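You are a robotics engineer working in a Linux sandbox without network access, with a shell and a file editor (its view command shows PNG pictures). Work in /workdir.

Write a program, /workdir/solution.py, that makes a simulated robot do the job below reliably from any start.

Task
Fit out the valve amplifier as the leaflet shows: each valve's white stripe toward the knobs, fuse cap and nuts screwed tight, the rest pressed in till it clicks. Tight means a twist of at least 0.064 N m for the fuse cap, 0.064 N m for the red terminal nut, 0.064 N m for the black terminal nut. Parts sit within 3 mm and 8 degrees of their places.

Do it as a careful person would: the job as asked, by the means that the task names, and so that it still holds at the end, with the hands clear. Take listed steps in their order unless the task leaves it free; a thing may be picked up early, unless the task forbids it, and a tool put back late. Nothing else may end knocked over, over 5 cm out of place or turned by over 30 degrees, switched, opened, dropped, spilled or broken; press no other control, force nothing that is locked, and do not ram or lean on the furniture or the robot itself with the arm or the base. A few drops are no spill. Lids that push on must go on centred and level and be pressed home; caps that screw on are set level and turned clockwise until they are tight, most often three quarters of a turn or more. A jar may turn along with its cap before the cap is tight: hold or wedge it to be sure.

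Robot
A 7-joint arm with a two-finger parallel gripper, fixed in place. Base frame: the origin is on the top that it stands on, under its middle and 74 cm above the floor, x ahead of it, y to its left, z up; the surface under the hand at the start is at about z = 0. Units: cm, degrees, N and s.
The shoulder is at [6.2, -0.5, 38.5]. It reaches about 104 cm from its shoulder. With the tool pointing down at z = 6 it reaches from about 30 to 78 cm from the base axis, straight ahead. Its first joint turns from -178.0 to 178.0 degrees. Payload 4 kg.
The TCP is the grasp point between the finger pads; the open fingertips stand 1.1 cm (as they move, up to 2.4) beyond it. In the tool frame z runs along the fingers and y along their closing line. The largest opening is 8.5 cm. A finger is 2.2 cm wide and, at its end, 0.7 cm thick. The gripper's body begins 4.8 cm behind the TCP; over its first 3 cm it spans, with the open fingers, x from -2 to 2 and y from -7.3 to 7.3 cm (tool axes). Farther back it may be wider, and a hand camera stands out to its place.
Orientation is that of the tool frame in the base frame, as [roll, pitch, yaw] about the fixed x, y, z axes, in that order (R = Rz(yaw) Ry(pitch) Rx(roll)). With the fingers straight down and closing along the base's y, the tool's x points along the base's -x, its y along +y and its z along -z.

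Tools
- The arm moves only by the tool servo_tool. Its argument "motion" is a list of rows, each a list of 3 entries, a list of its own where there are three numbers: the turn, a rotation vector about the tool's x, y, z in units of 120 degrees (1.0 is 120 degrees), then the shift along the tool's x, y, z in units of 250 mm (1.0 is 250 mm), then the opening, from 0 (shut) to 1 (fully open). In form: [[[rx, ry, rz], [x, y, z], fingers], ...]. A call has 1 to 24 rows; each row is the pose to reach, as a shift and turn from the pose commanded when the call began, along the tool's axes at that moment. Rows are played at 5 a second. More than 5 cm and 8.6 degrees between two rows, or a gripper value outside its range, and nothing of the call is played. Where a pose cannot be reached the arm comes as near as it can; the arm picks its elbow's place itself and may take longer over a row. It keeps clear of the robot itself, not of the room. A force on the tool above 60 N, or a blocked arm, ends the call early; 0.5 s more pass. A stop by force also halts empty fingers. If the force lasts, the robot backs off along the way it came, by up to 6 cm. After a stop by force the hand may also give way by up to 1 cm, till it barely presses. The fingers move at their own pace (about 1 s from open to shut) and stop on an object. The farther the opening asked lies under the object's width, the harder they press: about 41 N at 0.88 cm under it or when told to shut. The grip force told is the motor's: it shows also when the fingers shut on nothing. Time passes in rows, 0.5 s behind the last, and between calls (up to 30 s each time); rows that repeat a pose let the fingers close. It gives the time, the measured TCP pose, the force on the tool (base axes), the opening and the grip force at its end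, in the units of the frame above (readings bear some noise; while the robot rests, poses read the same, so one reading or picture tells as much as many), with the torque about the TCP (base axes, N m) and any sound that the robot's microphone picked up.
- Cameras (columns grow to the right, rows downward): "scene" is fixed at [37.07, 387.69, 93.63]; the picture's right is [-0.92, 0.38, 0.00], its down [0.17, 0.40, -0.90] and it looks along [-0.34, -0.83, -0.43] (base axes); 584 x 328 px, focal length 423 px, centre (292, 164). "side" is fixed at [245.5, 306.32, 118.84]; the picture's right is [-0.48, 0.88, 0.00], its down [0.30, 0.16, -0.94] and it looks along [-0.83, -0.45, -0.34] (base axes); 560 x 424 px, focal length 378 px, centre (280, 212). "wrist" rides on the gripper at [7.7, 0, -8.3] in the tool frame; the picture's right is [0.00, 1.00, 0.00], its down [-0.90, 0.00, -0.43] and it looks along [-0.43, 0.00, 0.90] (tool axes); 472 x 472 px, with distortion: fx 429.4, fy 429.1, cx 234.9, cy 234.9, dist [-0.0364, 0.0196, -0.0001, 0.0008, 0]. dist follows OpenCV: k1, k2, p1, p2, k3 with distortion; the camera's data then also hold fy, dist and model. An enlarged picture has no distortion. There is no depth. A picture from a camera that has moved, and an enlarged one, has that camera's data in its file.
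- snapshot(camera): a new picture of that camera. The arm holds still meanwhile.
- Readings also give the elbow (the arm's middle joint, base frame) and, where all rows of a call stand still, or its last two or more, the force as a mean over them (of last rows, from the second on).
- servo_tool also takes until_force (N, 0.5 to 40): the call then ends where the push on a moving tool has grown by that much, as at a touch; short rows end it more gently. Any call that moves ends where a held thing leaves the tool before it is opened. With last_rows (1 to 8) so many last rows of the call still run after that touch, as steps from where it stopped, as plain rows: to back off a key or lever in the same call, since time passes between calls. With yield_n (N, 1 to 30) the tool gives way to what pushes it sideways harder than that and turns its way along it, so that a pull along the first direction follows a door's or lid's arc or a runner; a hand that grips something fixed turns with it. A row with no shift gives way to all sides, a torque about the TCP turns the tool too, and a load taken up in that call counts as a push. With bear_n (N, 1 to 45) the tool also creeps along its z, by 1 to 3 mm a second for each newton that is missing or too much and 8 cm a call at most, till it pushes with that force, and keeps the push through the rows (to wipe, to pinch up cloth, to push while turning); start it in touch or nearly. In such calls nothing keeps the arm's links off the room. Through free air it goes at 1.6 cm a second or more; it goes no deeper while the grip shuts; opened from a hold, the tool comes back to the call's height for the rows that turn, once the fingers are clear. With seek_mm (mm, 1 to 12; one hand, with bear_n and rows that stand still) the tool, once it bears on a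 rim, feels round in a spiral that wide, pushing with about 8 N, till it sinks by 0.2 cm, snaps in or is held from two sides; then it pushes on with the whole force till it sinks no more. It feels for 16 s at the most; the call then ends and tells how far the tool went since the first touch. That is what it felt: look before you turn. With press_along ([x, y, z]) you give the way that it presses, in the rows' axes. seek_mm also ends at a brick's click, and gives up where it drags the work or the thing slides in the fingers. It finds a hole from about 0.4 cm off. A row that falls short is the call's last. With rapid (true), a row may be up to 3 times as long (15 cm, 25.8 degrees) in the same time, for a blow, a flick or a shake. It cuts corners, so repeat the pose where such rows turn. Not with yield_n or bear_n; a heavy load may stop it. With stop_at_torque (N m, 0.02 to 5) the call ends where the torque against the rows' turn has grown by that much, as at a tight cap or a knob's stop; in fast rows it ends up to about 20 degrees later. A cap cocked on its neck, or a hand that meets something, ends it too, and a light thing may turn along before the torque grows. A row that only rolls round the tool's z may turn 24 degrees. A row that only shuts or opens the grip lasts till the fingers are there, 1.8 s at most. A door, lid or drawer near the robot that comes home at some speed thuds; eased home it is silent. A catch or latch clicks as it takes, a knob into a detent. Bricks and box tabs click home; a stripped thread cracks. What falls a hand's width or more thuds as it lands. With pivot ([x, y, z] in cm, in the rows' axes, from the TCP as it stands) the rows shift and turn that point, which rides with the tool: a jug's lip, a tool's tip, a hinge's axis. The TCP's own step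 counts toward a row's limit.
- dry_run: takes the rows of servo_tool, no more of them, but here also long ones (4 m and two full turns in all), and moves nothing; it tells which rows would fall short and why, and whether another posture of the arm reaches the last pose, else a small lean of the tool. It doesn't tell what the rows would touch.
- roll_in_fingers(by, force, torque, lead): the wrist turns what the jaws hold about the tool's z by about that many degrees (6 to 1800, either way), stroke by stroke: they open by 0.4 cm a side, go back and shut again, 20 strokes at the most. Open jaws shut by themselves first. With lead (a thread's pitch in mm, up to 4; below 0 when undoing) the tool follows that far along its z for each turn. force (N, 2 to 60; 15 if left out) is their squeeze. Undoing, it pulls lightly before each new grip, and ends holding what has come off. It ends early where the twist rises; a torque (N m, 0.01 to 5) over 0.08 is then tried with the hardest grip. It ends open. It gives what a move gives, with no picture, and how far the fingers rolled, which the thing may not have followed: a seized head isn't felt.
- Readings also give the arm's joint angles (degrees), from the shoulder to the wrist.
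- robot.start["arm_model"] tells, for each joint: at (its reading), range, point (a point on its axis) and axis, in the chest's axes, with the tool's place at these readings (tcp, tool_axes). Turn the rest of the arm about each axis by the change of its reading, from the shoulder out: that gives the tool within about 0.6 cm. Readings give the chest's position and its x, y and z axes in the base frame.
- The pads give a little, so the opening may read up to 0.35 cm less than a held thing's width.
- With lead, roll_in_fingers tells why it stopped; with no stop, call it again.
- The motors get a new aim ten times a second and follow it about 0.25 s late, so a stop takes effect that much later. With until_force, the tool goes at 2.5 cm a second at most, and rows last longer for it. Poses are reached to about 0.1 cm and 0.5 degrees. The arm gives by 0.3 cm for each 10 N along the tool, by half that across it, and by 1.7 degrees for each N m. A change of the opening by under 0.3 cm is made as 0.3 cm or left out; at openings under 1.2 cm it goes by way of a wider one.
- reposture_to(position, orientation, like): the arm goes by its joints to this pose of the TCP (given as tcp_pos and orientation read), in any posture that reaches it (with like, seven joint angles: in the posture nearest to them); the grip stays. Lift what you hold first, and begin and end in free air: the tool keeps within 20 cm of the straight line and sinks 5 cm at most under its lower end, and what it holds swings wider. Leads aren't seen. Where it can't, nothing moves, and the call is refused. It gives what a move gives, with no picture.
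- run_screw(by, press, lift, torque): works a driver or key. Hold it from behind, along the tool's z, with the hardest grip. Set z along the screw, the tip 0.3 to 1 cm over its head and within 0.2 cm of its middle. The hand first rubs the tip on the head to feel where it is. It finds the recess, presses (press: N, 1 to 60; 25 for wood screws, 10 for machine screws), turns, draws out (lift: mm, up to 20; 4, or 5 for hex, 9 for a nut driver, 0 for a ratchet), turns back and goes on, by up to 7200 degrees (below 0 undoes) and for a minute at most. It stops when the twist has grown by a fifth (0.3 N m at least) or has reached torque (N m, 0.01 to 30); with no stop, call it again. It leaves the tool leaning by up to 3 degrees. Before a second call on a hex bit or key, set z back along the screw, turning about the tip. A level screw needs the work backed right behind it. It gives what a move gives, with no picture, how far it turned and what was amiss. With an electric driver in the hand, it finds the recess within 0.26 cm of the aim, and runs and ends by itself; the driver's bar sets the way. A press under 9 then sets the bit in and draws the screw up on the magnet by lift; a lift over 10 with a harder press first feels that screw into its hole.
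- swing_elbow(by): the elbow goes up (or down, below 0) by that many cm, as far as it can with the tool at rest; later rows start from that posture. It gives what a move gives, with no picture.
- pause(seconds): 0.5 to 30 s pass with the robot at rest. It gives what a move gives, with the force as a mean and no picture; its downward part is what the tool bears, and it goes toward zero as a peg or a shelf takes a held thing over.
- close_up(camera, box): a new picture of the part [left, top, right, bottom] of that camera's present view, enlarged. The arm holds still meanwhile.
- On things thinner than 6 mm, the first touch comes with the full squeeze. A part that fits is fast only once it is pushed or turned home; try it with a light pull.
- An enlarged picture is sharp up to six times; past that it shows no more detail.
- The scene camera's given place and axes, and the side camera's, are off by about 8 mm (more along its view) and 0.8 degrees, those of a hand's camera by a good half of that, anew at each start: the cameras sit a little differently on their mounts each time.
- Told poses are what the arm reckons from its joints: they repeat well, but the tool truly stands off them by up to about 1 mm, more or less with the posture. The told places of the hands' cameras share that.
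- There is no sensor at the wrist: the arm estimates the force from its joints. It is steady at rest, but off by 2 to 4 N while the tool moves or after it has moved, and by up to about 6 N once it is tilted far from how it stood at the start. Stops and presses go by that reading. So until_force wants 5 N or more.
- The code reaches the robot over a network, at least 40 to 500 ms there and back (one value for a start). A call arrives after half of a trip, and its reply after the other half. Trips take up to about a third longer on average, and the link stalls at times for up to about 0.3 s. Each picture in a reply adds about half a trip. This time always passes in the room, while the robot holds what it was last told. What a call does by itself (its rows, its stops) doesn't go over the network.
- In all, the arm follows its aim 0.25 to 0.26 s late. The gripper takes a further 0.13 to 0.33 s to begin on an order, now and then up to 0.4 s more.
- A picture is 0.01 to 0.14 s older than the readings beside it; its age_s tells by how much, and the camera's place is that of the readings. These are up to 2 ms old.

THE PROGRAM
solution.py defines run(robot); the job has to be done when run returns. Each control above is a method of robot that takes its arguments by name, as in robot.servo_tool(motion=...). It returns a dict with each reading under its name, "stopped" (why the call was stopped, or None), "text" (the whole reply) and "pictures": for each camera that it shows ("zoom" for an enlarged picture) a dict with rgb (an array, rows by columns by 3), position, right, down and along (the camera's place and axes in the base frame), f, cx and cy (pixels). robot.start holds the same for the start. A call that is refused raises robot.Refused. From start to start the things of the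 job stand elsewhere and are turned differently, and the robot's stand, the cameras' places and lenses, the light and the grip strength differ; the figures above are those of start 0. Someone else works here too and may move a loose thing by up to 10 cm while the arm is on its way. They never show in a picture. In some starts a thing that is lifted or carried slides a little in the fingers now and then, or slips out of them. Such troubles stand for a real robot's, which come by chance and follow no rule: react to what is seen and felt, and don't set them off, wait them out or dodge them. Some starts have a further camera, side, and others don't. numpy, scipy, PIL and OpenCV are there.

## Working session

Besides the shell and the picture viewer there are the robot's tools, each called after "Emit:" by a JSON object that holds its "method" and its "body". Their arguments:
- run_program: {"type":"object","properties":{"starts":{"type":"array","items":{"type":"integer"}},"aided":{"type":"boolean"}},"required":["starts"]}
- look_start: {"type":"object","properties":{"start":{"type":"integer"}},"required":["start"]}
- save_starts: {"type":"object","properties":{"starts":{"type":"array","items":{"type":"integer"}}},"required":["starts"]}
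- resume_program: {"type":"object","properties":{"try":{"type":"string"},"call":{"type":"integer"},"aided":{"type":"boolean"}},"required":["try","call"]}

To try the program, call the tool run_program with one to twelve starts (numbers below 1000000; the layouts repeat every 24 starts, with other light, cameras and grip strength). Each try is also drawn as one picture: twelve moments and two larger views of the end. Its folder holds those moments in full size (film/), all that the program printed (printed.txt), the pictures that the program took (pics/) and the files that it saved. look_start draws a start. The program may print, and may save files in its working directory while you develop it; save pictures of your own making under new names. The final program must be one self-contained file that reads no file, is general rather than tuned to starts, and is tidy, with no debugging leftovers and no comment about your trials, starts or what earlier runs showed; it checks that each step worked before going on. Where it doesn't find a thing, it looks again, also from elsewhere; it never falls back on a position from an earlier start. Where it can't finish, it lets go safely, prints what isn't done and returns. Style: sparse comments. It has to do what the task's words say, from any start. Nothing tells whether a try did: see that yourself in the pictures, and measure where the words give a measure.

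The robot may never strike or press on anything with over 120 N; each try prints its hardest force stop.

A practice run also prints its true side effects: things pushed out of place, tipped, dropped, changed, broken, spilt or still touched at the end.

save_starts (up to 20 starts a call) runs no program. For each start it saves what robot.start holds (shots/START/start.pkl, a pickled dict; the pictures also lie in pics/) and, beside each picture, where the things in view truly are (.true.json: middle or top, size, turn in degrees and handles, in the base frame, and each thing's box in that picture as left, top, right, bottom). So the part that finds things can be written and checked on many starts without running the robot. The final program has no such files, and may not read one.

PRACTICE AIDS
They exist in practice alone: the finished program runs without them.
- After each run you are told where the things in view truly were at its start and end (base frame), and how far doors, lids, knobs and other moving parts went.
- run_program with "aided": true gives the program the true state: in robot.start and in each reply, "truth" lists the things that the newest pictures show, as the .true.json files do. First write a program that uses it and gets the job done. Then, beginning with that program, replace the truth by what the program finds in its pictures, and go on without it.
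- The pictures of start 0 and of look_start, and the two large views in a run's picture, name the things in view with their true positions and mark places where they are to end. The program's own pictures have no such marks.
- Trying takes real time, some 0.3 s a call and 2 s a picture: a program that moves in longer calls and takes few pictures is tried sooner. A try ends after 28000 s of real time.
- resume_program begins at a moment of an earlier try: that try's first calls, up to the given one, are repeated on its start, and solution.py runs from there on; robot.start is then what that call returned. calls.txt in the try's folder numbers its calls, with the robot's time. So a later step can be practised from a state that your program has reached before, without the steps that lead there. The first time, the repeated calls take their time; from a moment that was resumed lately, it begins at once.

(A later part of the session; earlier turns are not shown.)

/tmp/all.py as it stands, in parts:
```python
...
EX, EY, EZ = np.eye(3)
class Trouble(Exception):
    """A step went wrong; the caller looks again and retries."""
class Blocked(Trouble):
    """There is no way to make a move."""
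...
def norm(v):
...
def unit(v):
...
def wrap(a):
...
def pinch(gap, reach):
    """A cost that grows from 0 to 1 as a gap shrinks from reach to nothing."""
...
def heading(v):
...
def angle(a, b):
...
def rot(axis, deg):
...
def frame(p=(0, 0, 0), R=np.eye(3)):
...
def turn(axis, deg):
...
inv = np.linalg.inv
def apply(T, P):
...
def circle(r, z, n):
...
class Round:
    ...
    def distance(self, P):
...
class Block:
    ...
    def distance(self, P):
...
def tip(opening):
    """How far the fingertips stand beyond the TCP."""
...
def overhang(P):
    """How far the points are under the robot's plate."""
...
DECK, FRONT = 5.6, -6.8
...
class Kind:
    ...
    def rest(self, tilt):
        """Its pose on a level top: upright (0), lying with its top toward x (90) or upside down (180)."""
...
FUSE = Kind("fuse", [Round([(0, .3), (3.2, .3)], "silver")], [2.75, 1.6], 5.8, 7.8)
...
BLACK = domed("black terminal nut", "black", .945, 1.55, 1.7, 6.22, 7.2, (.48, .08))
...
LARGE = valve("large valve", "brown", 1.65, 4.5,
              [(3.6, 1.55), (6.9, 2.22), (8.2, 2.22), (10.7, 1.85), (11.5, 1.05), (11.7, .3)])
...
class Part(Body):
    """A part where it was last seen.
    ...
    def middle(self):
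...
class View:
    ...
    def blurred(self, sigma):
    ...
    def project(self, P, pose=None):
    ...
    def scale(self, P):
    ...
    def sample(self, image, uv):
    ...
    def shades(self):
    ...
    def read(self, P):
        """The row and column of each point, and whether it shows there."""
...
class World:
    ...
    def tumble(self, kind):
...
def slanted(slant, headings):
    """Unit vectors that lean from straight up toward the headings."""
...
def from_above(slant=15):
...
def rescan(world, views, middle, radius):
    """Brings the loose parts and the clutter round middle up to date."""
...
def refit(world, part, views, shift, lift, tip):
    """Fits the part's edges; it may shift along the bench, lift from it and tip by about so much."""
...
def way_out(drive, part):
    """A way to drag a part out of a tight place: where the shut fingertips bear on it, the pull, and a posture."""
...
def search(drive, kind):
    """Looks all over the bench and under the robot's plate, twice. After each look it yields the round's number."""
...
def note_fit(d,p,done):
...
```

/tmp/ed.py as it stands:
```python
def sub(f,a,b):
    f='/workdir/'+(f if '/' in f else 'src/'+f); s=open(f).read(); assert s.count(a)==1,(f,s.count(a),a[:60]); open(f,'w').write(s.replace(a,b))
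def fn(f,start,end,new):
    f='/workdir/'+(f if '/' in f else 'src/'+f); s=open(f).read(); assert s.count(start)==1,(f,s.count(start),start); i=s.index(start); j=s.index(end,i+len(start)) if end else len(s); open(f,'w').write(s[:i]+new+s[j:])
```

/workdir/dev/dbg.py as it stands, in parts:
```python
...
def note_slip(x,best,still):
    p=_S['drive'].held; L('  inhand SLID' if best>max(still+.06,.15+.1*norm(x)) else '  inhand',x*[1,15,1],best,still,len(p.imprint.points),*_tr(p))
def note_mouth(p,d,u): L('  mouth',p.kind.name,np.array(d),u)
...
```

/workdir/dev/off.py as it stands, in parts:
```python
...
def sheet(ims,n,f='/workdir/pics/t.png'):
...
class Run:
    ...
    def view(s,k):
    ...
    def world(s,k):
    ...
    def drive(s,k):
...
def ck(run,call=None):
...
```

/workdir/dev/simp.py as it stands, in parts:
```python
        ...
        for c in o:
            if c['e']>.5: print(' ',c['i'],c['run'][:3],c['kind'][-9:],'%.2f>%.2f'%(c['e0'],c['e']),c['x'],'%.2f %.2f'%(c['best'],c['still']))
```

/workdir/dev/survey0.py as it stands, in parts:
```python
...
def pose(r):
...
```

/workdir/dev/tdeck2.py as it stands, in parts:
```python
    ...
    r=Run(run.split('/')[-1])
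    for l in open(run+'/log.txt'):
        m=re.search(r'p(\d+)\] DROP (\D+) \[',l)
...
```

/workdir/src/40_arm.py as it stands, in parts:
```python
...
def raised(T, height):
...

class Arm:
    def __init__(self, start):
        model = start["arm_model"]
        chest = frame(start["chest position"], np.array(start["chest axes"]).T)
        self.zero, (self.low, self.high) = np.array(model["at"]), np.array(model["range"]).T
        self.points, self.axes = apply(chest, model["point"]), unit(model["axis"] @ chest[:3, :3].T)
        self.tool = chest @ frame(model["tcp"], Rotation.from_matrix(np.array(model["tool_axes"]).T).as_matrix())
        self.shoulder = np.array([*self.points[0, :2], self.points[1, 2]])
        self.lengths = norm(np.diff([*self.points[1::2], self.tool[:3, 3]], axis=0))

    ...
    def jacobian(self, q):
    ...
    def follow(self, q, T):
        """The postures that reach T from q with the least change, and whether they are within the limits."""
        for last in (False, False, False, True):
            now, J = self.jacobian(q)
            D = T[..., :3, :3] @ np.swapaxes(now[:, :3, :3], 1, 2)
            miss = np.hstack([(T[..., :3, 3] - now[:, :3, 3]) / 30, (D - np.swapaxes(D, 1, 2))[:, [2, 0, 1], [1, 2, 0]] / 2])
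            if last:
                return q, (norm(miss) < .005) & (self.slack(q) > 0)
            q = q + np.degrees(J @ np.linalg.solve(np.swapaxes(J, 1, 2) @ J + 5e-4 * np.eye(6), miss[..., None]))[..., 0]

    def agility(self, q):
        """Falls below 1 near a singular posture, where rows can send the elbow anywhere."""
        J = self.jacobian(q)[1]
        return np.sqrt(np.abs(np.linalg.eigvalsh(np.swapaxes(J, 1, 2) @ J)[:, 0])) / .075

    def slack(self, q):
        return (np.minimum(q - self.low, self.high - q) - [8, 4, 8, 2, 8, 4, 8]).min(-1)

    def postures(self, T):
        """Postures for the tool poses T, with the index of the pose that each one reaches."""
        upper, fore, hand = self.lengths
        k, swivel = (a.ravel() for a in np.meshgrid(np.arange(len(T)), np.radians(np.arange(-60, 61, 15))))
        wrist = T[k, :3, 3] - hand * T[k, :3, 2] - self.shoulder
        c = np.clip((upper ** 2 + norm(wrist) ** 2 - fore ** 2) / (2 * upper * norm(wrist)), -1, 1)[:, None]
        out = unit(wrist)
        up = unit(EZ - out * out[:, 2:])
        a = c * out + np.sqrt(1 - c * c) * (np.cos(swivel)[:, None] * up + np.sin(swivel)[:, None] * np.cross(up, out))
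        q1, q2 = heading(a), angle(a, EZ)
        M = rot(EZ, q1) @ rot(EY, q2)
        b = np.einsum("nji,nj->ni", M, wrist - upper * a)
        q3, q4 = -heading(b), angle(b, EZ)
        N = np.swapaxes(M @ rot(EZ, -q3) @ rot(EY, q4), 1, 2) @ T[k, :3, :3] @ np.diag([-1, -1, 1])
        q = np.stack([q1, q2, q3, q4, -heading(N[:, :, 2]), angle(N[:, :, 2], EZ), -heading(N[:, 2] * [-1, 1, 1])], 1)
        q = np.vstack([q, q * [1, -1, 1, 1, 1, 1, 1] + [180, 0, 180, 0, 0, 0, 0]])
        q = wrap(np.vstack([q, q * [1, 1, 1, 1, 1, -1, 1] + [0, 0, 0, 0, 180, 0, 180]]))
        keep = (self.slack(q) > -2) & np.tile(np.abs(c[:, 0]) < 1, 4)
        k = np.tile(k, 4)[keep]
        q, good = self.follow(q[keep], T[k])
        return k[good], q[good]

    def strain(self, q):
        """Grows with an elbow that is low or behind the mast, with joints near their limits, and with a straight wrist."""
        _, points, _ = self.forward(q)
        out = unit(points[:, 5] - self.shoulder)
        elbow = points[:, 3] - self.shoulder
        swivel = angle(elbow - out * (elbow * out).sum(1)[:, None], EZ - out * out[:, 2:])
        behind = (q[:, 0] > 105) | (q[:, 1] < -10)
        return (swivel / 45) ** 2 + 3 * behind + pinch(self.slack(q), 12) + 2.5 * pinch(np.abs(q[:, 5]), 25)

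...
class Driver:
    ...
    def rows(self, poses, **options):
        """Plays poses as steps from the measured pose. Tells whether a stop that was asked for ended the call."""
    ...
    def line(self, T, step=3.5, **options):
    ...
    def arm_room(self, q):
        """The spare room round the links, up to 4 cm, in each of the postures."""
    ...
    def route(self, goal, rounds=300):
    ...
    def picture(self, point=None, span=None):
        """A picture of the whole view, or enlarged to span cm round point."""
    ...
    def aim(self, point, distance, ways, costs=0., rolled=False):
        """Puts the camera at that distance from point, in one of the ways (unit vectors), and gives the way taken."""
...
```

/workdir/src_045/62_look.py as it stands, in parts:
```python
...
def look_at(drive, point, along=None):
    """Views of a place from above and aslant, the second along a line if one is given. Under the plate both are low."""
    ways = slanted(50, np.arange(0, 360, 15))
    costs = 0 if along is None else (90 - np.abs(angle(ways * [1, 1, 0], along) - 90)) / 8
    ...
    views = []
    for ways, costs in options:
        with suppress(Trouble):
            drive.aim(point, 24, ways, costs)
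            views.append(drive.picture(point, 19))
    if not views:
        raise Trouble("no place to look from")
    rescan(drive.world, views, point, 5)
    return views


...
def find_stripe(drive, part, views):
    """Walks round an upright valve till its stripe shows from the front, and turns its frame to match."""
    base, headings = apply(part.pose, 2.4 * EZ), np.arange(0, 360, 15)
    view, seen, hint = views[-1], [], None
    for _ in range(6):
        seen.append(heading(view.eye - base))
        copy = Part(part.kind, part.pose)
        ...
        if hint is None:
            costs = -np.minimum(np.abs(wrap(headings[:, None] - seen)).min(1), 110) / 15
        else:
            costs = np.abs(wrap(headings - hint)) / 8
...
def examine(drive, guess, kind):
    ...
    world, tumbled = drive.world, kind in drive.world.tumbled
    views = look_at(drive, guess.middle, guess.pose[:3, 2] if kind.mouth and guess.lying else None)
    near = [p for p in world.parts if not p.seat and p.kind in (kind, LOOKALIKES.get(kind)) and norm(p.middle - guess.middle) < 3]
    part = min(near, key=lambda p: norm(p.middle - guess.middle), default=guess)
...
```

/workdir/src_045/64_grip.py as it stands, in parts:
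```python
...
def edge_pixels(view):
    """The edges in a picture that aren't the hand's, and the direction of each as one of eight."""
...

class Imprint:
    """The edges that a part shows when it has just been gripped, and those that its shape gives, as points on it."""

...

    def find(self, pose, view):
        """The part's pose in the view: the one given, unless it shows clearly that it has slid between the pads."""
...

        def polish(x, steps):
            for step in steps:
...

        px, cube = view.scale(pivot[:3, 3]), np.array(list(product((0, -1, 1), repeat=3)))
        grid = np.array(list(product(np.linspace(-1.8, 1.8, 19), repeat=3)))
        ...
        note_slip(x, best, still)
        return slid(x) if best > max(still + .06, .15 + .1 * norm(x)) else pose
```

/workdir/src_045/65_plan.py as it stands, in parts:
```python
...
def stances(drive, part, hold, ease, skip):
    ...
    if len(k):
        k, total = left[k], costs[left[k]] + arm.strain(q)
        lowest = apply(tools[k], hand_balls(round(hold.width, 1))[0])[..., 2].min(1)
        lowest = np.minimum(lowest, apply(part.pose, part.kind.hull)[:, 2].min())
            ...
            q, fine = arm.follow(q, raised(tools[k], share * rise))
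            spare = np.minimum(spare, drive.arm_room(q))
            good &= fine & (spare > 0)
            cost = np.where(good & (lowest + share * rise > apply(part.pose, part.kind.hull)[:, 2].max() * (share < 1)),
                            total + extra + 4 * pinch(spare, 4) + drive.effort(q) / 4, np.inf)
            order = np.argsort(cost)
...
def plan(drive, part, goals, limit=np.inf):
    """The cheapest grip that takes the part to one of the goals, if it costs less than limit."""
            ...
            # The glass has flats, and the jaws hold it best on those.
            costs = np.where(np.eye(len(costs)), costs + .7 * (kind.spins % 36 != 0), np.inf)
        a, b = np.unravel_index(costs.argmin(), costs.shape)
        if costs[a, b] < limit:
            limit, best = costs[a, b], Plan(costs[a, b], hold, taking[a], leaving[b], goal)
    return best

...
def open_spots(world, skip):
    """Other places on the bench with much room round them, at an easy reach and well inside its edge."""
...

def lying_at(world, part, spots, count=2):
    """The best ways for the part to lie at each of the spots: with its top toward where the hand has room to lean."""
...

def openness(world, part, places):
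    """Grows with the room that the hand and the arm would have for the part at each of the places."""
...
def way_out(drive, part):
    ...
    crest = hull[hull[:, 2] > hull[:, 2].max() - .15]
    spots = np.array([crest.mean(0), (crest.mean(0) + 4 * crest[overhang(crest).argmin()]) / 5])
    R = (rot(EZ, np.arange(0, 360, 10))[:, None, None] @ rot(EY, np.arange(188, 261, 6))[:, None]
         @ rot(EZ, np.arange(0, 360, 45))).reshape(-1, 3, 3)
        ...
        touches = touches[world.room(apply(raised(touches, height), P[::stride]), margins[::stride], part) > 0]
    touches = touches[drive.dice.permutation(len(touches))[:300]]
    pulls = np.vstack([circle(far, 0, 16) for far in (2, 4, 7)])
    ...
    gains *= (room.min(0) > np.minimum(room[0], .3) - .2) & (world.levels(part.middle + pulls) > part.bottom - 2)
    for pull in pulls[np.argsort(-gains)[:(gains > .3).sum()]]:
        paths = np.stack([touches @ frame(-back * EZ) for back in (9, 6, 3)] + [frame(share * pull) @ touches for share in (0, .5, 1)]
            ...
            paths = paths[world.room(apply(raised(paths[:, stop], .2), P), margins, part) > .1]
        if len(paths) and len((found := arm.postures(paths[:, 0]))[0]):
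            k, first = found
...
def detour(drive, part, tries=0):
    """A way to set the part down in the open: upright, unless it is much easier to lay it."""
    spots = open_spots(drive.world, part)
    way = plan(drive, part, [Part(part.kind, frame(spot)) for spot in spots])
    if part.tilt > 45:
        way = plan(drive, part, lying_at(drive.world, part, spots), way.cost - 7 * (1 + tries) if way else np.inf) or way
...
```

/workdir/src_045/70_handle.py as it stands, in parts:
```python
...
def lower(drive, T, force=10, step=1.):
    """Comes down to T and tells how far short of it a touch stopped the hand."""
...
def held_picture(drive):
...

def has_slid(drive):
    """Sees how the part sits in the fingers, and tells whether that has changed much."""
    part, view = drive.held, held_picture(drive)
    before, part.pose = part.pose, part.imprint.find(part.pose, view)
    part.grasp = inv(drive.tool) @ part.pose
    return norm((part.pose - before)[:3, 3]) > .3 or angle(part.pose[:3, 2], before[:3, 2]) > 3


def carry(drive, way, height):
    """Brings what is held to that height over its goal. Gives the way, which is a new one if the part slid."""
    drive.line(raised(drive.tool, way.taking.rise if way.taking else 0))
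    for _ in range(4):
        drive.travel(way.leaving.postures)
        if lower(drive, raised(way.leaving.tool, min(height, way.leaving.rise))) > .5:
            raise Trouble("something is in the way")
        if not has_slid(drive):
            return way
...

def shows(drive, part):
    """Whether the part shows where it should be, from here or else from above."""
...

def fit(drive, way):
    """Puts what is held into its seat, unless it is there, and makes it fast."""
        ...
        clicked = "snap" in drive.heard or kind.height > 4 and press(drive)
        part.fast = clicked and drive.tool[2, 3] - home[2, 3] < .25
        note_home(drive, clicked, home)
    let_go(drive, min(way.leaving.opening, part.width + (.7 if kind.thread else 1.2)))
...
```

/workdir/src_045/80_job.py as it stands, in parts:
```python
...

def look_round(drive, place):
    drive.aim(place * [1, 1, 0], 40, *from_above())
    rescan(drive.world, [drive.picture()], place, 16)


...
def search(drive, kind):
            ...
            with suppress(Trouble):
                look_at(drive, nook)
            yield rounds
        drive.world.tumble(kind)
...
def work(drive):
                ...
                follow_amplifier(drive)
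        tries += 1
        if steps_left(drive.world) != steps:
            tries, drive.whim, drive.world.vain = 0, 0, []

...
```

```bash
cd /workdir && export OMP_NUM_THREADS=1; cat > /tmp/e.py <<'E'
exec(open('dev/ed.py').read())
fn('40_arm.py','    def agility(self, q):','    def slack(','')
sub('40_arm.py','''class Arm:
''','''def agility(J):
    """Falls below 1 near a singular posture, where rows can send the elbow anywhere."""
    return np.sqrt(np.abs(np.linalg.eigvalsh(np.swapaxes(J, 1, 2) @ J)[:, 0])) / .075


class Arm:
''')
sub('40_arm.py','''and whether they are within the limits."""''','''and whether they are fit for rows."""''')
sub('40_arm.py','''(norm(miss) < .005) & (self.slack(q) > 0)''','''(norm(miss) < .005) & (self.slack(q) > 0) & (agility(J) > 1)''')
sub('40_arm.py','''        return (swivel / 45) ** 2 + 3 * behind + pinch(self.slack(q), 12) + 2.5 * pinch(np.abs(q[:, 5]), 25)''',
'''        straight = 2 * pinch(np.abs(q[:, 5]), 25) + 12 * pinch(agility(self.jacobian(q)[1]), 2.2)
        return (swivel / 45) ** 2 + 3 * behind + pinch(self.slack(q), 12) + straight''')
sub('65_plan.py','''        k, total = left[k], costs[left[k]] + arm.strain(q)
''','''        k, strain = left[k], arm.strain(q)
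''')
sub('65_plan.py','''            spare = np.minimum(spare, drive.arm_room(q))
''','''            spare, strain = np.minimum(spare, drive.arm_room(q)), np.maximum(strain, arm.strain(q))
''')
sub('65_plan.py','''total + extra + 4 * pinch(spare, 4)''','''costs[k] + strain + extra + 4 * pinch(spare, 4)''')
# stripe
sub('62_look.py','''    """Walks round an upright valve till its stripe shows from the front, and turns its frame to match."""
''','''    """Walks round an upright valve till its stripe shows from the front, and turns its frame to match.

    If no stripe shows, it is thought to be on the side that couldn't be seen.
    """
''')
sub('62_look.py','''            costs = -np.minimum(np.abs(wrap(headings[:, None] - seen)).min(1), 110) / 15
''','''            unseen = np.abs(wrap(headings[:, None] - seen)).min(1)
            part.pose = part.pose @ turn(EZ, headings[unseen.argmax()] - heading(-part.pose[:3, 1]))
            costs = -np.minimum(unseen, 110) / 15
''')
fn('65_plan.py','def lying_at(','def openness(','''def open_sides(world, part, spot):
    """The headings from a spot, first those toward which the hand has the most room to lean."""
    ways = slanted(55, np.arange(0, 360, 30))
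    room = world.distance(spot + ways[:, None] * np.arange(8, 33, 4)[:, None], 12, part, floor=False).min(1)
    room -= np.abs(norm((spot + 30 * ways - 6 * EX)[:, :2]) - 55) / 10
    return heading(ways[np.argsort(-room)])


def lying_at(world, part, spots, count=2):
    """The best ways for the part to lie at each of the spots, with its top toward an open side."""
    return [Part(part.kind, frame(spot) @ turn(EZ, side) @ part.kind.rest(90))
            for spot in spots for side in open_sides(world, part, spot)[:count]]


''')
sub('65_plan.py','''    way = plan(drive, part, [Part(part.kind, frame(spot)) for spot in spots])
''','''    way = plan(drive, part, [Part(part.kind, frame(spot) @ turn(EZ, 90 + open_sides(drive.world, part, spot)[0])) for spot in spots])
''')
sub('65_plan.py','''(kind.spins % 36 != 0), np.inf)
''','''(kind.spins % 36 != 0), np.inf)
        elif kind.keyed and part.tilt < 10:
            # It is set down with its stripe where that can be seen.
            costs += (wrap(kind.spins[:, None] - kind.spins) / 60) ** 2
''')
sub('80_job.py','''        tries += 1
''','''        tries += 1
        drive.whim += tries > 3
''')
E
python3 /tmp/e.py; cat > /tmp/a.py <<'E'
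exec(open('dev/off.py').read())
d=ck('045_start20',1747); w=d.world
p=[p for p in w.parts if p.kind is LARGE and not p.seat][0]
print(p.middle,heading(-p.pose[:3,1]))
for s in open_spots(w,p): print(s,open_sides(w,p,s)[:4].round())
for side in (-100,0,100):
    p.pose=frame(p.pose[:3,3])@turn(EZ,side+90); t=time.time(); way=detour(d,p)
    new=way.leaving.tool@inv(way.taking.tool)@p.pose
    print(round(way.cost,1),new[:3,3],round(heading(-new[:3,1])),round(time.time()-t,1))
E
python3 /tmp/a.py; cat dev/tplan.py
```

```text
[ 43.07 -15.98   5.8 ] 161.98091672987783
[ 51.03 -17.94  -0.  ] [180. 150.  90. 120.]
[ 35.03 -15.95  -0.  ] [  0.  60. 180.  30.]
[14.98 58.04 -0.  ] [ 180. -150.    0.  -30.]
[ 9.   34.03 -0.  ] [180. 150. 120.  30.]
0.7 [ 51.03 -17.94   0.  ] 180 0.7
0.8 [ 51.03 -17.94   0.  ] 180 0.5
0.8 [ 51.03 -17.94   0.  ] 180 0.6
exec(open('/workdir/dev/off.py').read())
TP=pickle.load(open('/workdir/dev/truepose.pkl','rb'))
def mk(n):
    d=load(n); w=World(); w.furnish(d['amp']); w.fence(43.3,38.3); w.explored=True; w.parts=[Part(K[a],T) for a,T in TP[n]]
    for t in d['truth']:
        if t['name']=='valve holder': w.holder=Body(HOLDER,frame([*t['centre'][:2],0],rot(EZ,t['yaw'])))
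    class R: start=dict(d['start'],pictures=pickle.load(open('/workdir/shots/0/start.pkl','rb'))['pictures'])
    return Driver(R,w),w
def desc(p): 
    return 'none' if not p else '%.1f h%.1f lean%d/%d o+%.1f'%(p.cost,apply(p.hold.tool,EZ*(tip(p.hold.width)-1))[2],angle(p.taking.tool[:3,2],-EZ),angle(p.leaving.tool[:3,2],-EZ),p.taking.opening-p.hold.width)
if __name__=='__main__':
  for n in map(int,sys.argv[1:]):
    dr,w=mk(n); print('==',n)
    for kind,at in STEPS:
        t0=time.time(); part=[p for p in w.parts if p.kind is kind and not p.seat][0]
        goal=Part(kind,w.amp.pose@frame((*at,kind.home))); goal.seat=at; o=[]
        for _ in range(3):
            p=plan(dr,part,[goal],7 if part.tilt>45 else 20) if part.tilt<45 or not kind.keyed else None
            if p: o.append('SEAT '+desc(p)); break
            p=detour(dr,part)
            o.append(('via ' if p and p.goal.tilt<45 else 'LAY ')+desc(p))
            if not p: break
            part.pose=p.goal.pose
        part.pose=goal.pose; part.seat=at
        if os.environ.get('V') or not p or max(float(x.split()[1]) for x in o)>12 or not o[-1].startswith('SEAT'): print(' ',kind.name,'%.0fs'%(time.time()-t0),o,flush=True)
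```

```bash
cd /workdir && export OMP_NUM_THREADS=1; cat > /tmp/a.py <<'E'
exec(open('dev/off.py').read())
import re
ims=[]
for dd in sorted(glob.glob('runs/04[045]_start*'))+sorted(glob.glob('runs/039_start*')):
    m=re.search(r'p(\d+)\] FITTED fuse True',open(dd+'/log.txt').read())
    if not m: continue
    try: r=Run(dd[5:]+'/'[:0]) if not len(glob.glob(dd+'?*')) else None
    except Exception as e: r=None
    if r is None: continue
    v=r.view(int(m.group(1))-1); amp=r.d['amp']; c=apply(amp,(-14,FRONT,7.8)); px=v.scale(c)
    grey=np.log(v.blurred(.8)[...,1]+6)
    bore=np.median(v.sample(grey,v.project(c+circle(.12,0,8)))); ring=np.median(v.sample(grey,v.project(c+circle(.72,-.7,24))))
    uv=v.project(c); h=1.4*px
    im=cv2.getRectSubPix(v.rgb,(int(2*h),int(2*h)),tuple(map(float,uv))); im=cv2.resize(im,(150,150))
    cv2.putText(im,'%.2f %d'%(bore-ring,angle(v.eye-c,EZ)),(2,14),0,.5,(255,0,0),2); ims.append(im)
sheet(ims,10)
E
python3 /tmp/a.py
```

```text
(no output)
```

View /workdir/pics/t.png

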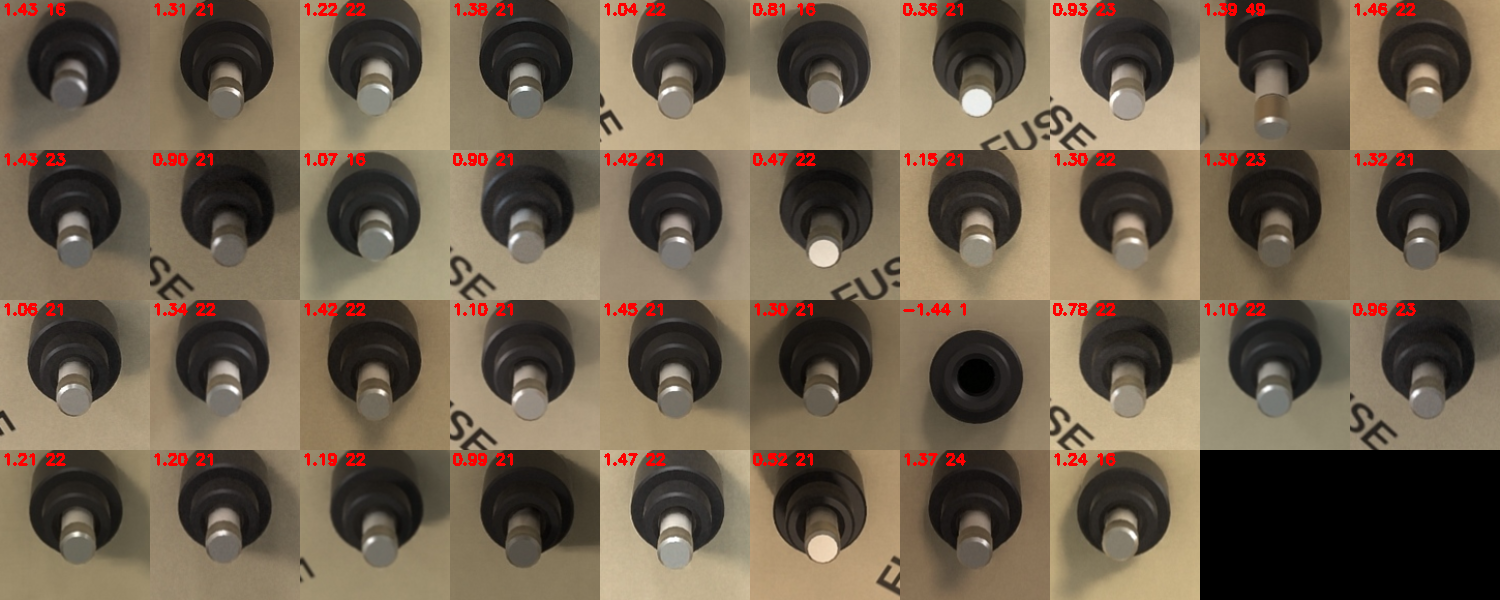

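```bash
cd /workdir && export OMP_NUM_THREADS=1; cat > /tmp/e.py <<'E'
exec(open('dev/ed.py').read())
fn('70_handle.py','def shows(drive, part):','def fit(drive, way):','''def check_fuse(drive, part):
    """Looks at the fuse in its holder, from here and, in doubt, from above. An empty holder shows a dark bore."""
    bore = apply(part.pose, EZ * (FUSE.entry - FUSE.home))
    for again in (False, True):
        if again:
            drive.aim(part.middle, 20, *from_above(25))
        view = drive.picture(part.middle, 9)
        inside, rim = (np.median(view.sample(view.shades()[..., 0], view.project(bore + ring)))
                       for ring in (circle(.12, 0, 8), circle(.72, -.7, 24)))
        filled = inside > rim + .1
        if filled and refit(drive.world, Part(FUSE, part.pose), [view], .2, .1, .01) > .5:
            part.fast = True
            return
    if not filled:
        drive.world.parts.remove(part)
        drive.world.fallen = FUSE, bore


def make_fast(drive, part):
    """Sees to a part that has been left in its seat. If it won't stay there, it counts as loose again."""
    if not part.fast:
        (check_fuse if part.kind is FUSE else push_home)(drive, part)
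    note_fit(drive, part, part.fast)
    if not part.fast:
        part.seat = None
        drive.world.tumble(part.kind)
        raise Trouble(f"the {part.kind.name} isn't fast")


''')
sub('70_handle.py','''        part.fast = clicked and drive.tool[2, 3] - home[2, 3] < .25
''','''        part.fast = kind is not FUSE and clicked and drive.tool[2, 3] - home[2, 3] < .25
''')
fn('70_handle.py','def has_slid(drive):','def carry(','''def has_slid(drive):
    """Sees how the part sits in the fingers, and tells whether that has changed much.

    Edges behind the part can deceive, so a slide has to show from two heights.
    """
    part, before, here, views = drive.held, drive.held.grasp, drive.tool, [held_picture(drive)]
    if part.imprint.find(before, views) is not before:
        drive.line(raised(here, 2))
        views.append(held_picture(drive))
        part.grasp = part.imprint.find(before, views)
        lower(drive, here, 7, .5)
    part.pose = drive.tool @ part.grasp
    return norm((part.grasp - before)[:3, 3]) > .3 or angle(part.grasp[:3, 2], before[:3, 2]) > 3


''')
sub('64_grip.py','''class Imprint:
''','''def edge_gaps(view):
    """For each of the eight directions, how far each pixel is from an edge that runs about that way."""
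    uv, ways = edge_pixels(view)
    free = np.ones((8, *view.depth.shape), np.uint8)
    for spread in (-1, 0, 1):
        free[(ways + spread) % 8, uv[:, 1], uv[:, 0]] = 0
    return np.array([cv2.distanceTransform(layer, cv2.DIST_L2, 3) for layer in free])


class Imprint:
''')
fn('64_grip.py','    def find(self, pose, view):','        def polish(','''    def find(self, grasp, views):
        """The part's pose in the tool's frame: grasp, unless the views show clearly that it has slid between the pads."""
        maps, reach = [edge_gaps(view) for view in views], tip(views[0].opening)
        pivot, down = frame(EZ * (reach - 1)), unit(views[0].tool[2, :3] * [-1, 0, -1])

        def slid(x):
            return pivot @ frame(x * [1, 0, 1], rot(EY, 15 * x[..., 1])) @ inv(pivot) @ grasp

        def scores(x, blur, stride=1):
            P, met = apply(slid(x), self.points[::stride]), 1
            for view, gaps in zip(views, maps):
                row, column, shows = view.read(apply(view.tool, P))
                met = np.minimum(met, np.where(shows, np.exp(-(gaps[self.ways[::stride], row, column] / blur) ** 2), .15))
            gripped = ((np.abs(P[..., 0]) < 1.3) & (P[..., 2] < reach + .2)).any(-1)
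            # Things slide down, and seldom turn.
            odd = norm(x - np.maximum(x @ down, 0)[..., None] * down)
            return gripped * met.sum(-1) / (met.shape[-1] + 60 / stride) - .02 * norm(x) - .06 * odd

''')
sub('64_grip.py','px, cube = view.scale(pivot[:3, 3]),','px, cube = views[0].scale(apply(views[0].tool, pivot[:3, 3])),')
sub('64_grip.py','''.15 + .1 * norm(x)) else pose''','''.15 + .1 * norm(x)) else grasp''')
E
python3 /tmp/e.py; cat dev/timp.py | head -40; grep -h "inhand SLID" runs/04[045]_*/log.txt | cut -c1-140
```

```text
exec(open('/workdir/dev/off.py').read())
tag,half=sys.argv[1],int(sys.argv[2])
if os.path.exists('/tmp/v_%s.py'%tag): exec(open('/tmp/v_%s.py'%tag).read())
def un(d):
    v=View.__new__(View); v.__dict__.update(d); v.rgb=cv2.imdecode(d['rgb'],1); return v
out=[]
for i,c in enumerate(pickle.load(open('/tmp/impcases.pkl','rb'))):
    if i%2!=half: continue
    kind=K[c['kind']]; a,b=un(c['a']),un(c['b']); p=Part(kind,a.tool@c['grasp']); q=Part(kind,b.tool@c['grasp'])
    e0=norm(q.middle-c['t1'][0])+.05*abs(q.tilt-c['t1'][1])
    if e0>2.5: continue
    if os.environ.get('SUB') and i not in pickle.load(open('/tmp/impsub.pkl','rb')): continue
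    q.pose=Imprint(p,a).find(q.pose,b); x,best,still=note_slip.last
    z=Part(kind,x if np.shape(x)==(4,4) else q.pose)
    out.append(dict(i=i,run=c['run'],k=c['k'],kind=c['kind'],e0=e0,e=norm(q.middle-c['t1'][0])+.05*abs(q.tilt-c['t1'][1]),d=q.middle-c['t1'][0],x=x,best=best,still=still))
pickle.dump(out,open('/tmp/imp_%s_%d.pkl'%(tag,half),'wb'))
[333 c171 p38]   inhand SLID [0.06 0.22 0.48] 0.38 0.27 648 err [0.08 0.08 0.37] tilt 0.6 0 yaw 45.4 -135.0
[2592 c1916 p193]   inhand SLID [-0.06  0.    0.33] 0.48 0.4 653 err [-0.07  0.    0.37] tilt 0.1 0 yaw -134.7 -135.0
[323 c148 p44]   inhand SLID [-0.27  0.67  0.6 ] 0.33 0.16 657 err [-0.23 -0.24  0.55] tilt 0.3 0 yaw -134.7 45.0
[566 c376 p62]   inhand SLID [ 0.09 -0.83  0.24] 0.53 0.27 812 err [ 0.06 -0.23  0.19] tilt 0.2 0 yaw -150.0 30.0
[1366 c849 p110]   inhand SLID [-0.13 -0.38 -0.11] 0.45 0.36 722 err [0.03 0.24 0.06] tilt 0.0 0 yaw 71.7 -113.0
[1504 c987 p130]   inhand SLID [-0.11 -0.22 -0.32] 0.36 0.22 743 err [-0.01  0.07 -0.38] tilt 0.1 1 yaw -135.2 -135.0
[1652 c1113 p150]   inhand SLID [ 0.01  1.73 -0.18] 0.49 0.34 511 err [ 0.17 -0.07 -0.03] tilt 89.3 86 yaw 131.4 42.0
[275 c110 p37]   inhand SLID [ 0.2  -1.35  0.42] 0.4 0.21 658 err [-0.11 -0.03  0.43] tilt 0.2 2 yaw -89.7 -90.0
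[1570 c1009 p123]   inhand SLID [-0.07  0.6   0.33] 0.57 0.29 665 err [0.02 0.06 0.32] tilt 0.4 1 yaw -14.6 -30.0
[299 c138 p38]   inhand SLID [-0.05  0.52  0.49] 0.45 0.27 606 err [ 0.01 -0.04  0.35] tilt 0.5 0 yaw -134.8 45.0
[1491 c967 p114]   inhand SLID [ 0.04 -3.3  -0.82] 0.45 0.07 663 err [-0.11 -0.05 -0.89] tilt 0.4 2 yaw 14.7 -45.0
[1912 c1377 p183]   inhand SLID [ 0.03 -0.52 -0.32] 0.44 0.37 738 err [-0.11  0.01 -0.34] tilt 0.2 0 yaw -134.9 -135.0
[2075 c1099 p129]   inhand SLID [ 0.01 -0.22 -0.41] 0.43 0.27 714 err [ 0.04  0.01 -0.44] tilt 0.1 0 yaw -90.6 -90.0
[2512 c1423 p179]   inhand SLID [ 0.05  5.7  -0.15] 0.42 0.09 501 err [ 0.2  -0.1  -0.13] tilt 0.3 6 yaw -14.7 -30.0
[397 c207 p45]   inhand SLID [-0.07  5.25  0.29] 0.48 0.26 791 err [-0.33  0.15 -0.  ] tilt 0.3 5 yaw -0.3 180.0
[2278 c1409 p176]   inhand SLID [-0.   0.   0.4] 0.45 0.33 663 err [-0.04  0.09  0.42] tilt 0.6 1 yaw -135.4 -135.0
[234 c79 p31]   inhand SLID [-0.02  0.97  0.62] 0.47 0.24 674 err [-0.03  0.08  0.64] tilt 0.3 0 yaw 90.2 -90.0
[2234 c1354 p164]   inhand SLID [-0.59 -1.35  0.37] 0.26 0.13 745 err [-0.18  0.03  0.78] tilt 0.2 1 yaw 0.0 -165.0
[2595 c1682 p202]   inhand SLID [-0.04 -3.   -0.16] 0.4 0.33 527 err [-0.12  0.14  0.12] tilt 0.2 3 yaw 144.3 -129.0
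[2637 c1729 p209]   inhand SLID [-0.02 -0.15  0.42] 0.5 0.39 674 err [-0.01  0.04  0.48] tilt 0.2 0 yaw -89.9 -90.0
[1222 c680 p99]   inhand SLID [0.06 0.45 0.26] 0.4 0.18 631 err [ 0.   -0.04  0.29] tilt 0.3 0 yaw 16.1 62.0
[1738 c918 p130]   inhand SLID [-0.1  -0.38 -0.42] 0.55 0.09 642 err [-0.12  0.   -0.39] tilt 0.3 0 yaw 74.4 135.0
[2112 c1238 p174]   inhand SLID [-0.2  -5.02  0.14] 0.42 0.15 576 err [-0.06  0.3  -0.02] tilt 0.4 6 yaw 104.7 104.0
[2305 c1406 p198]   inhand SLID [-0.05 -0.83  0.33] 0.46 0.39 706 err [0.07 0.1  0.43] tilt 0.3 1 yaw -135.4 -135.0
[498 c237 p63]   inhand SLID [-0.19  1.5   0.18] 0.49 0.32 843 err [0.09 0.05 0.08] tilt 0.7 1 yaw 149.6 -30.0
[321 c154 p38]   inhand SLID [-0.12 -0.82  0.38] 0.38 0.18 649 err [ 0.01 -0.06  0.33] tilt 0.1 1 yaw -135.2 45.0
[1830 c990 p115]   inhand SLID [-0.18 -2.17 -0.09] 0.55 0.09 726 err [-0.22  0.04 -0.06] tilt 0.3 2 yaw 60.3 0.0
[2300 c1375 p174]   inhand SLID [-0.03  2.4  -0.24] 0.42 0.28 583 err [ 0.16 -0.08  0.02] tilt 0.1 2 yaw -30.0 162.0
[2476 c1522 p193]   inhand SLID [ 0.04 -0.38  0.3 ] 0.47 0.38 692 err [-0.05  0.07  0.37] tilt 0.1 0 yaw -134.8 -135.0
[483 c224 p56]   inhand SLID [0.09 0.45 0.15] 0.52 0.26 771 [37.19 18.06 11.91] 0.4
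[1349 c751 p103]   inhand SLID [-0.12 -0.15 -0.22] 0.4 0.04 426 [24.16  0.25 10.05] 0.1
[327 c140 p39]   inhand SLID [-0.04 -0.15  0.24] 0.49 0.41 607 [ 27.26 -25.24  15.49] 0.3
[391 c175 p45]   inhand SLID [-0.13  1.57  0.13] 0.43 0.37 836 [46.03 31.8   4.74] 89.9
[465 c218 p50]   inhand SLID [0.1  0.45 0.12] 0.67 0.55 728 [ 31.85 -13.59  11.94] 0.4
[652 c362 p69]   inhand SLID [  0.74 -16.95   2.07] 0.41 0.24 383 [29.8   2.71 11.3 ] 0.3
[662 c369 p70]   inhand SLID [0.02 0.6  0.17] 0.57 0.47 383 [29.89  2.73 11.43] 0.3
[1527 c823 p94]   inhand SLID [-0.   -2.7   0.04] 0.57 0.49 609 [ 10.11 -16.95   8.14] 0.2
[3314 c1887 p225]   inhand SLID [-0.03  1.05  0.29] 0.45 0.39 654 [ 19.76 -16.36  14.86] 0.1
[287 c105 p37]   inhand SLID [-0.08  0.75  0.27] 0.43 0.28 653 [37.12 26.49 15.53] 0.4
[500 c256 p56]   inhand SLID [-0.45 -1.87  0.6 ] 0.59 0.33 536 [37.18 18.05 11.98] 0.3
[2468 c1406 p179]   inhand SLID [ 0.01  3.08 -0.13] 0.41 0.32 492 [30.65  0.93 21.29] 0.4
[2501 c1419 p183]   inhand SLID [ 0.06 -2.17  0.11] 0.45 0.34 492 [30.23  0.49 23.86] 0.2
[2961 c1762 p229]   inhand SLID [ 0.03 -0.38  0.24] 0.46 0.37 645 [30.56  7.44 14.85] 0.3
[338 c138 p38]   inhand SLID [-0.16 -0.15  0.7 ] 0.35 0.07 643 [ 27.21 -25.26  15.46] 0.3
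[2708 c1382 p164]   inhand SLID [ 0.14 -2.03  0.11] 0.28 0.17 713 [48.9  24.58  7.94] 0.1
```

```bash
cd /workdir && export OMP_NUM_THREADS=1; cat > /tmp/e.py <<'E'
exec(open('dev/ed.py').read())
sub('64_grip.py','max(still + .06, ','max(still + .06 / len(views), ')
sub('dev/dbg.py',"'  inhand SLID' if best>max(still+.06,.15+.1*norm(x))","'  inhand SLID' if best>max(still+.03,.15+.1*norm(x))")
E
python3 /tmp/e.py; cat > /tmp/a.py <<'E'
exec(open('dev/off.py').read())
import re
r=Run('045_start512008'); g=r.shots[67]['held'][1]; v=r.view(67); im=Imprint(Part(FUSE,v.tool@g),v)
for ks in ([68],[69],[68,69]):
    t=time.time(); out=im.find(g,[r.view(k) for k in ks]); print(ks,out is g,*[np.round(a,2) for a in note_slip.last],round(time.time()-t,1))
# true slides: the picture that showed it plus the next held picture
for dd in sorted(glob.glob('runs/044_start*')):
    L=open(dd+'/log.txt').read().split('\n'); r=None
    for i,l in enumerate(L):
        if 'inhand SLID' in l:
            nxt=[m for m in L[i+1:i+6] if 'inhand' in m]
            took=[m for m in L[:i] if ' took' in m][-1]
            if not nxt or not any('replan' in m for m in L[i+1:i+3]): continue
            r=r or Run(dd[5:]); P=lambda s:int(re.search(r'p(\d+)\]',s).group(1))-1
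            a,b,c=P(took),P(l),P(nxt[0]); name,g=r.shots[a]['held']; v=r.view(a); im=Imprint(Part(K[name],v.tool@g),v)
            im.find(g,[r.view(b)]); one=note_slip.last; out=im.find(g,[r.view(b),r.view(c)]); two=note_slip.last
            print(name[:12],one[0],'%.2f %.2f'%one[1:],two[0],'%.2f %.2f'%two[1:],out is not g)
E
python3 /tmp/a.py
```

```text
[68] True [ 1.24 -1.17  1.1 ] 0.34 0.24 2.9
[69] True [ 1.36 -1.14  1.09] 0.29 0.21 2.7
[68, 69] True [ 1.26 -1.15  1.09] 0.21 0.17 4.4
small valve [ 0.01 -0.01 -0.41] 0.42 0.27 [ 0.01 -0.01 -0.41] 0.37 0.24 True
valve shield [-0.12  0.17 -0.15] 0.40 0.08 [ 0.04  0.37 -0.15] 0.33 0.05 True
capacitor [-0.06  0.36  0.28] 0.49 0.27 [-0.08  0.35  0.3 ] 0.43 0.22 True
large valve [ 0.04 -0.02  0.3 ] 0.48 0.35 [ 0.01 -0.01  0.36] 0.43 0.33 True
transformer  [-0.02  0.07  0.62] 0.47 0.24 [-0.01  0.06  0.61] 0.38 0.19 True
small valve [-0.65 -0.13  0.44] 0.25 0.12 [-0.63 -0.14  0.44] 0.11 0.06 False
medium valve [-0.02 -0.12 -0.09] 0.37 0.29 [-0.   -0.12 -0.12] 0.30 0.23 True
medium valve [ 0.08 -0.06  0.25] 0.49 0.40 [ 0.01 -0.03  0.35] 0.47 0.37 True
large knob [-0.1  -0.03 -0.42] 0.54 0.09 [-0.09 -0.01 -0.43] 0.51 0.07 True
valve shield [-0.04 -0.5   0.07] 0.38 0.16 [-0.15 -0.4   0.1 ] 0.32 0.09 True
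capacitor [-0.18  0.09  0.18] 0.49 0.31 [-0.2  0.1  0.2] 0.47 0.29 True
transformer  [-0.11 -0.04  0.38] 0.37 0.17 [-0.1  -0.04  0.37] 0.33 0.14 True
medium valve [ 0.09 -0.03  0.24] 0.47 0.37 [ 0.1  -0.06  0.2 ] 0.41 0.32 True
```

```bash
cd /workdir && export OMP_NUM_THREADS=1; cat > /tmp/e.py <<'E'
exec(open('dev/ed.py').read())
sub('64_grip.py','''        return slid(x) if best > max(still + .06 / len(views), .15 + .1 * norm(x)) else grasp''','''        return slid(x) if min((best - still) / .06, best / (.15 + .1 * norm(x))) > 1 / len(views) else grasp''')
E
python3 /tmp/e.py; cat > /tmp/a.py <<'E'
exec(open('dev/off.py').read())
import inspect
d=ck('045_start30517'); w=d.world
nut=[p for p in w.parts if p.kind is BLACK and p.middle[0]<0][0]
print(w.walls.distance(nut.middle[None],9), nut.pose[:3,2])
src=open('src/40_arm.py').read()
for lim in (60,120,165):
    ns=dict(globals()); exec(src.replace('np.arange(-60, 61, 15)','np.arange(-%d, %d, 15)'%(lim,lim+1)),ns); Arm.postures=ns['Arm'].postures
    got=[]
    def trav(goals):
        t=time.time()
        for k,g in enumerate(goals[:3]):
            r=d.route(g); got.append((g.round().tolist(),bool(r),round(time.time()-t)))
            if r: return k
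        raise Blocked('x')
    d.travel=trav; d.gape=lambda o:None
    for ways,costs in (from_above(),(slanted(50,np.arange(0,360,15)),0)):
        for dist in (24,36):
            got.clear()
            try: way=d.aim(nut.middle,dist,ways,costs)
            except Trouble as t: way=None
            print(lim,dist,way,got[-1:],len(got),flush=True)
    t=time.time(); way=detour(d,nut); print(' detour',way and (way.cost,angle(way.taking.tool[:3,2],-EZ),way.taking.postures[0].round()),round(time.time()-t))
    t=time.time(); out=way_out(d,nut); print(' out',out and (out[1],out[2].round()),round(time.time()-t),flush=True)
E
timeout 560 python3 /tmp/a.py
```

```text
[1.] [-0.38  0.92  0.  ]
60 24 None [] 0
60 36 [0.35 0.35 0.87] [([-16.0, 37.0, 0.0, 143.0, 36.0, 50.0, 152.0], True, 0)] 1
60 24 None [([157.0, 67.0, -31.0, 124.0, -13.0, 32.0, 71.0], False, 3)] 4
60 36 [0.66 0.38 0.64] [([-13.0, 64.0, 0.0, 114.0, 26.0, 71.0, 148.0], True, 0)] 1
 detour None 8
 out None 0
120 24 None [] 0
120 36 [0.35 0.35 0.87] [([-16.0, 37.0, 0.0, 143.0, 36.0, 50.0, 152.0], True, 0)] 1
120 24 None [([157.0, 67.0, -31.0, 124.0, -13.0, 32.0, 71.0], False, 4)] 4
120 36 [0.66 0.38 0.64] [([-13.0, 64.0, 0.0, 114.0, 26.0, 71.0, 148.0], True, 0)] 1
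 detour None 13
 out None 0
165 24 None [] 0
165 36 [0.35 0.35 0.87] [([-16.0, 37.0, 0.0, 143.0, 36.0, 50.0, 152.0], True, 0)] 1
165 24 None [([157.0, 67.0, -31.0, 124.0, -13.0, 32.0, 71.0], False, 3)] 4
165 36 [0.66 0.38 0.64] [([-13.0, 64.0, 0.0, 114.0, 26.0, 71.0, 148.0], True, 0)] 1
 detour None 13
 out None 0
```

```bash
cd /workdir && export OMP_NUM_THREADS=1; cat > /tmp/a.py <<'E'
exec(open('dev/off.py').read())
d=ck('045_start30517'); w=d.world
nut=[p for p in w.parts if p.kind is BLACK and p.middle[0]<0][0]
src=open('src/65_plan.py').read()
src=src.replace("    touches = touches[drive.dice.permutation","    print('touches',len(touches))\n    touches = touches[drive.dice.permutation")
src=src.replace("    for pull in pulls[np.argsort(-gains)","    print('gains',gains.round(1))\n    for pull in pulls[np.argsort(-gains)")
src=src.replace("        if len(paths) and len((found","        print(pull,len(paths))\n        if len(paths) and len((found")
exec(src)
out=way_out(d,nut); print(out and (out[1],out[2].round()))
print(w.walls.solids[0].centre-w.walls.solids[0].extent, apply(inv(w.amp.pose),apply(nut.pose,BLACK.hull))[:,0].max())
E
timeout 560 python3 /tmp/a.py
```

```text
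touches 0
gains [ 0.4  0.3  1.9  1.2  1.   1.1  1.3  0.9  0.4 -0.   0.   0.   0.  -0.   0.  -0.   0.7  1.   0.9  1.3  1.7  2.5  1.6  1.4  0.9  0.  -0.  -0.  -0.  -0.  -0.   0.  -0.1
  1.8  0.5 -2.3 -2.5 -1.4  0.7  3.4  2.3 -0.  -0.  -0.  -0.  -0.  -0.  -0. ]
[-6.47  2.68  0.  ] 0
[-1.53  3.7   0.  ] 0
[-7.  0.  0.] 0
[1.41 1.41 0.  ] 0
[6.47 2.68 0.  ] 0
[0. 4. 0.] 0
[-2.83  2.83  0.  ] 0
[-3.7   1.53  0.  ] 0
[1.53 3.7  0.  ] 0
[-1.41  1.41  0.  ] 0
[0.77 1.85 0.  ] 0
[-0.77  1.85  0.  ] 0
[0. 2. 0.] 0
[3.7  1.53 0.  ] 0
[-4.  0.  0.] 0
[-1.85  0.77  0.  ] 0
[2.83 2.83 0.  ] 0
[4. 0. 0.] 0
[-4.95  4.95  0.  ] 0
[4.95 4.95 0.  ] 0
[2. 0. 0.] 0
[-2.  0.  0.] 0
[1.85 0.77 0.  ] 0
None
[  43.4 -150.     0. ] 43.54599270962986
```

```bash
cd /workdir && export OMP_NUM_THREADS=1; cat > /tmp/e.py <<'E'
exec(open('dev/ed.py').read())
sub('65_plan.py','''    spots = np.array([crest.mean(0), (crest.mean(0) + 4 * crest[overhang(crest).argmin()]) / 5])
''','''    spots = np.vstack([crest.mean(0), (crest.mean(0) + 4 * crest[np.unique((crest @ circle(1, 0, 4).T).argmax(0))]) / 5])
''')
E
python3 /tmp/e.py; sed -i 's/gains.round(1)/gains.max()/; s/print(pull,len(paths))/len(paths) and print(pull,len(paths))/' /tmp/a.py; time timeout 560 python3 /tmp/a.py; cat dev/tout.py | head -30
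```

```text
touches 0
gains 3.416744794980465
None
[  43.4 -150.     0. ] 43.54599270962986
exec(open('/workdir/dev/off.py').read())
for run,c,cases in (('040_start131',465,[(CAPACITOR,8,-11.9,90,a) for a in (0,45,90,135)]+[(RED,8.5,-9,0,0),(LENS,9,12,0,0),(FUSE,9,-10,90,40),(SMALL,10,-9.5,90,50)]),('040_start132',999,[(RED,8.6,-8.6,0,0),(RED,8.6,-8.6,90,45),(RED,8.6,-8.6,180,0),(CAP,9,9,0,0),(TONE,-6,-11,0,0),(BLACK,3,-12,0,0),(LARGE,10,-10,90,45)])):
    d=ck(run,c); w=d.world; w.parts=[p for p in w.parts if overhang(p.middle)<-2]
    for kind,x,y,tilt,yaw in cases:
        p=Part(kind,frame((x,y,0))@turn(EZ,yaw)@kind.rest(tilt)); w.parts.append(p); t=time.time(); a=None; t1=time.time(); way=way_out(d,p)
        print(kind.name,x,y,tilt,yaw,'gap %.1f'%STAND.distance(apply(p.pose,kind.hull)).min(),a and round(a.cost),'%.0fs'%(t1-t),way and (round(angle(way[0][:3,2],-EZ)),round(heading(-way[0][:3,2])),round(way[0][2,0],1),way[1].round(1),way[2].round()),'%.0fs'%(time.time()-t1),flush=True); w.parts.remove(p)
real	0m1.514s
user	0m1.271s
sys	0m0.231s
```

```bash
cd /workdir && export OMP_NUM_THREADS=1; cat > /tmp/e.py <<'E'
exec(open('dev/ed.py').read())
sub('62_look.py','''        with suppress(Trouble):
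            drive.aim(point, 24, ways, costs)
            views.append(drive.picture(point, 19))
    if not views:
        raise Trouble("no place to look from")
    rescan(drive.world, views, point, 5)
    return views
''','''        for distance in (24, 36):
            with suppress(Trouble):
                drive.aim(point, distance, ways, costs)
                views.append(drive.picture(point, 19))
                break
    if views:
        rescan(drive.world, views, point, 5)
    return views
''')
sub('62_look.py','''    views = look_at(drive, guess.middle, guess.pose[:3, 2] if kind.mouth and guess.lying else None)
''','''    if not (views := look_at(drive, guess.middle, guess.pose[:3, 2] if kind.mouth and guess.lying else None)):
        return None
''')
sub('80_job.py','''    drive.aim(place * [1, 1, 0], 40, *from_above())
    rescan(drive.world, [drive.picture()], place, 16)
''','''    with suppress(Trouble):
        drive.aim(place * [1, 1, 0], 40, *from_above())
        rescan(drive.world, [drive.picture()], place, 16)
''')
sub('80_job.py','''    with suppress(Trouble):
        look_round(drive, place)
''','''    look_round(drive, place)
''')
sub('80_job.py','''            with suppress(Trouble):
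                look_at(drive, nook)
''','''            look_at(drive, nook)
''')
E
python3 /tmp/e.py; for f in runs/045_*/log.txt; do grep -H TROUBLE $f | grep -v "no place to look" | sed 's/runs.045_start//; s/.log.txt//' | cut -c1-120; done; (python3 dev/tplan.py 0 3 5 11 > /tmp/o1.txt 2>&1 &  python3 dev/tplan.py 13 14 16 7 > /tmp/o2.txt 2>&1; wait); cat /tmp/o1.txt /tmp/o2.txt | cut -c1-160
```

```text
190343:[278 c114 p36] TROUBLE the transformer cover has moved
20:[242 c70 p29] TROUBLE the transformer cover has moved
20:[882 c489 p89] TROUBLE the fuse cap isn't tight
20:[2498 c1392 p174] TROUBLE the valve shield doesn't go in
23:[785 c442 p79] TROUBLE the fuse cap isn't tight
30517:[1283 c748 p89] TROUBLE the black terminal nut slipped out
4811:[424 c200 p48] TROUBLE the capacitor has moved
4811:[1670 c842 p98] TROUBLE the black terminal nut isn't tight
77202:[233 c66 p29] TROUBLE the transformer cover has moved
77202:[737 c437 p81] TROUBLE the fuse cap isn't tight
77202:[2498 c1417 p182] TROUBLE the valve shield doesn't go in
== 0
== 3
== 5
== 11
  small valve 2s ['via 21.5 h6.5 lean35/59 o+2.2', 'SEAT 0.7 h5.3 lean0/0 o+2.2']
== 13
  small valve 2s ['via 20.9 h6.5 lean35/59 o+2.2', 'SEAT 0.3 h5.3 lean0/0 o+2.2']
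== 14
== 16
== 7
  small valve 4s ['LAY none']
```

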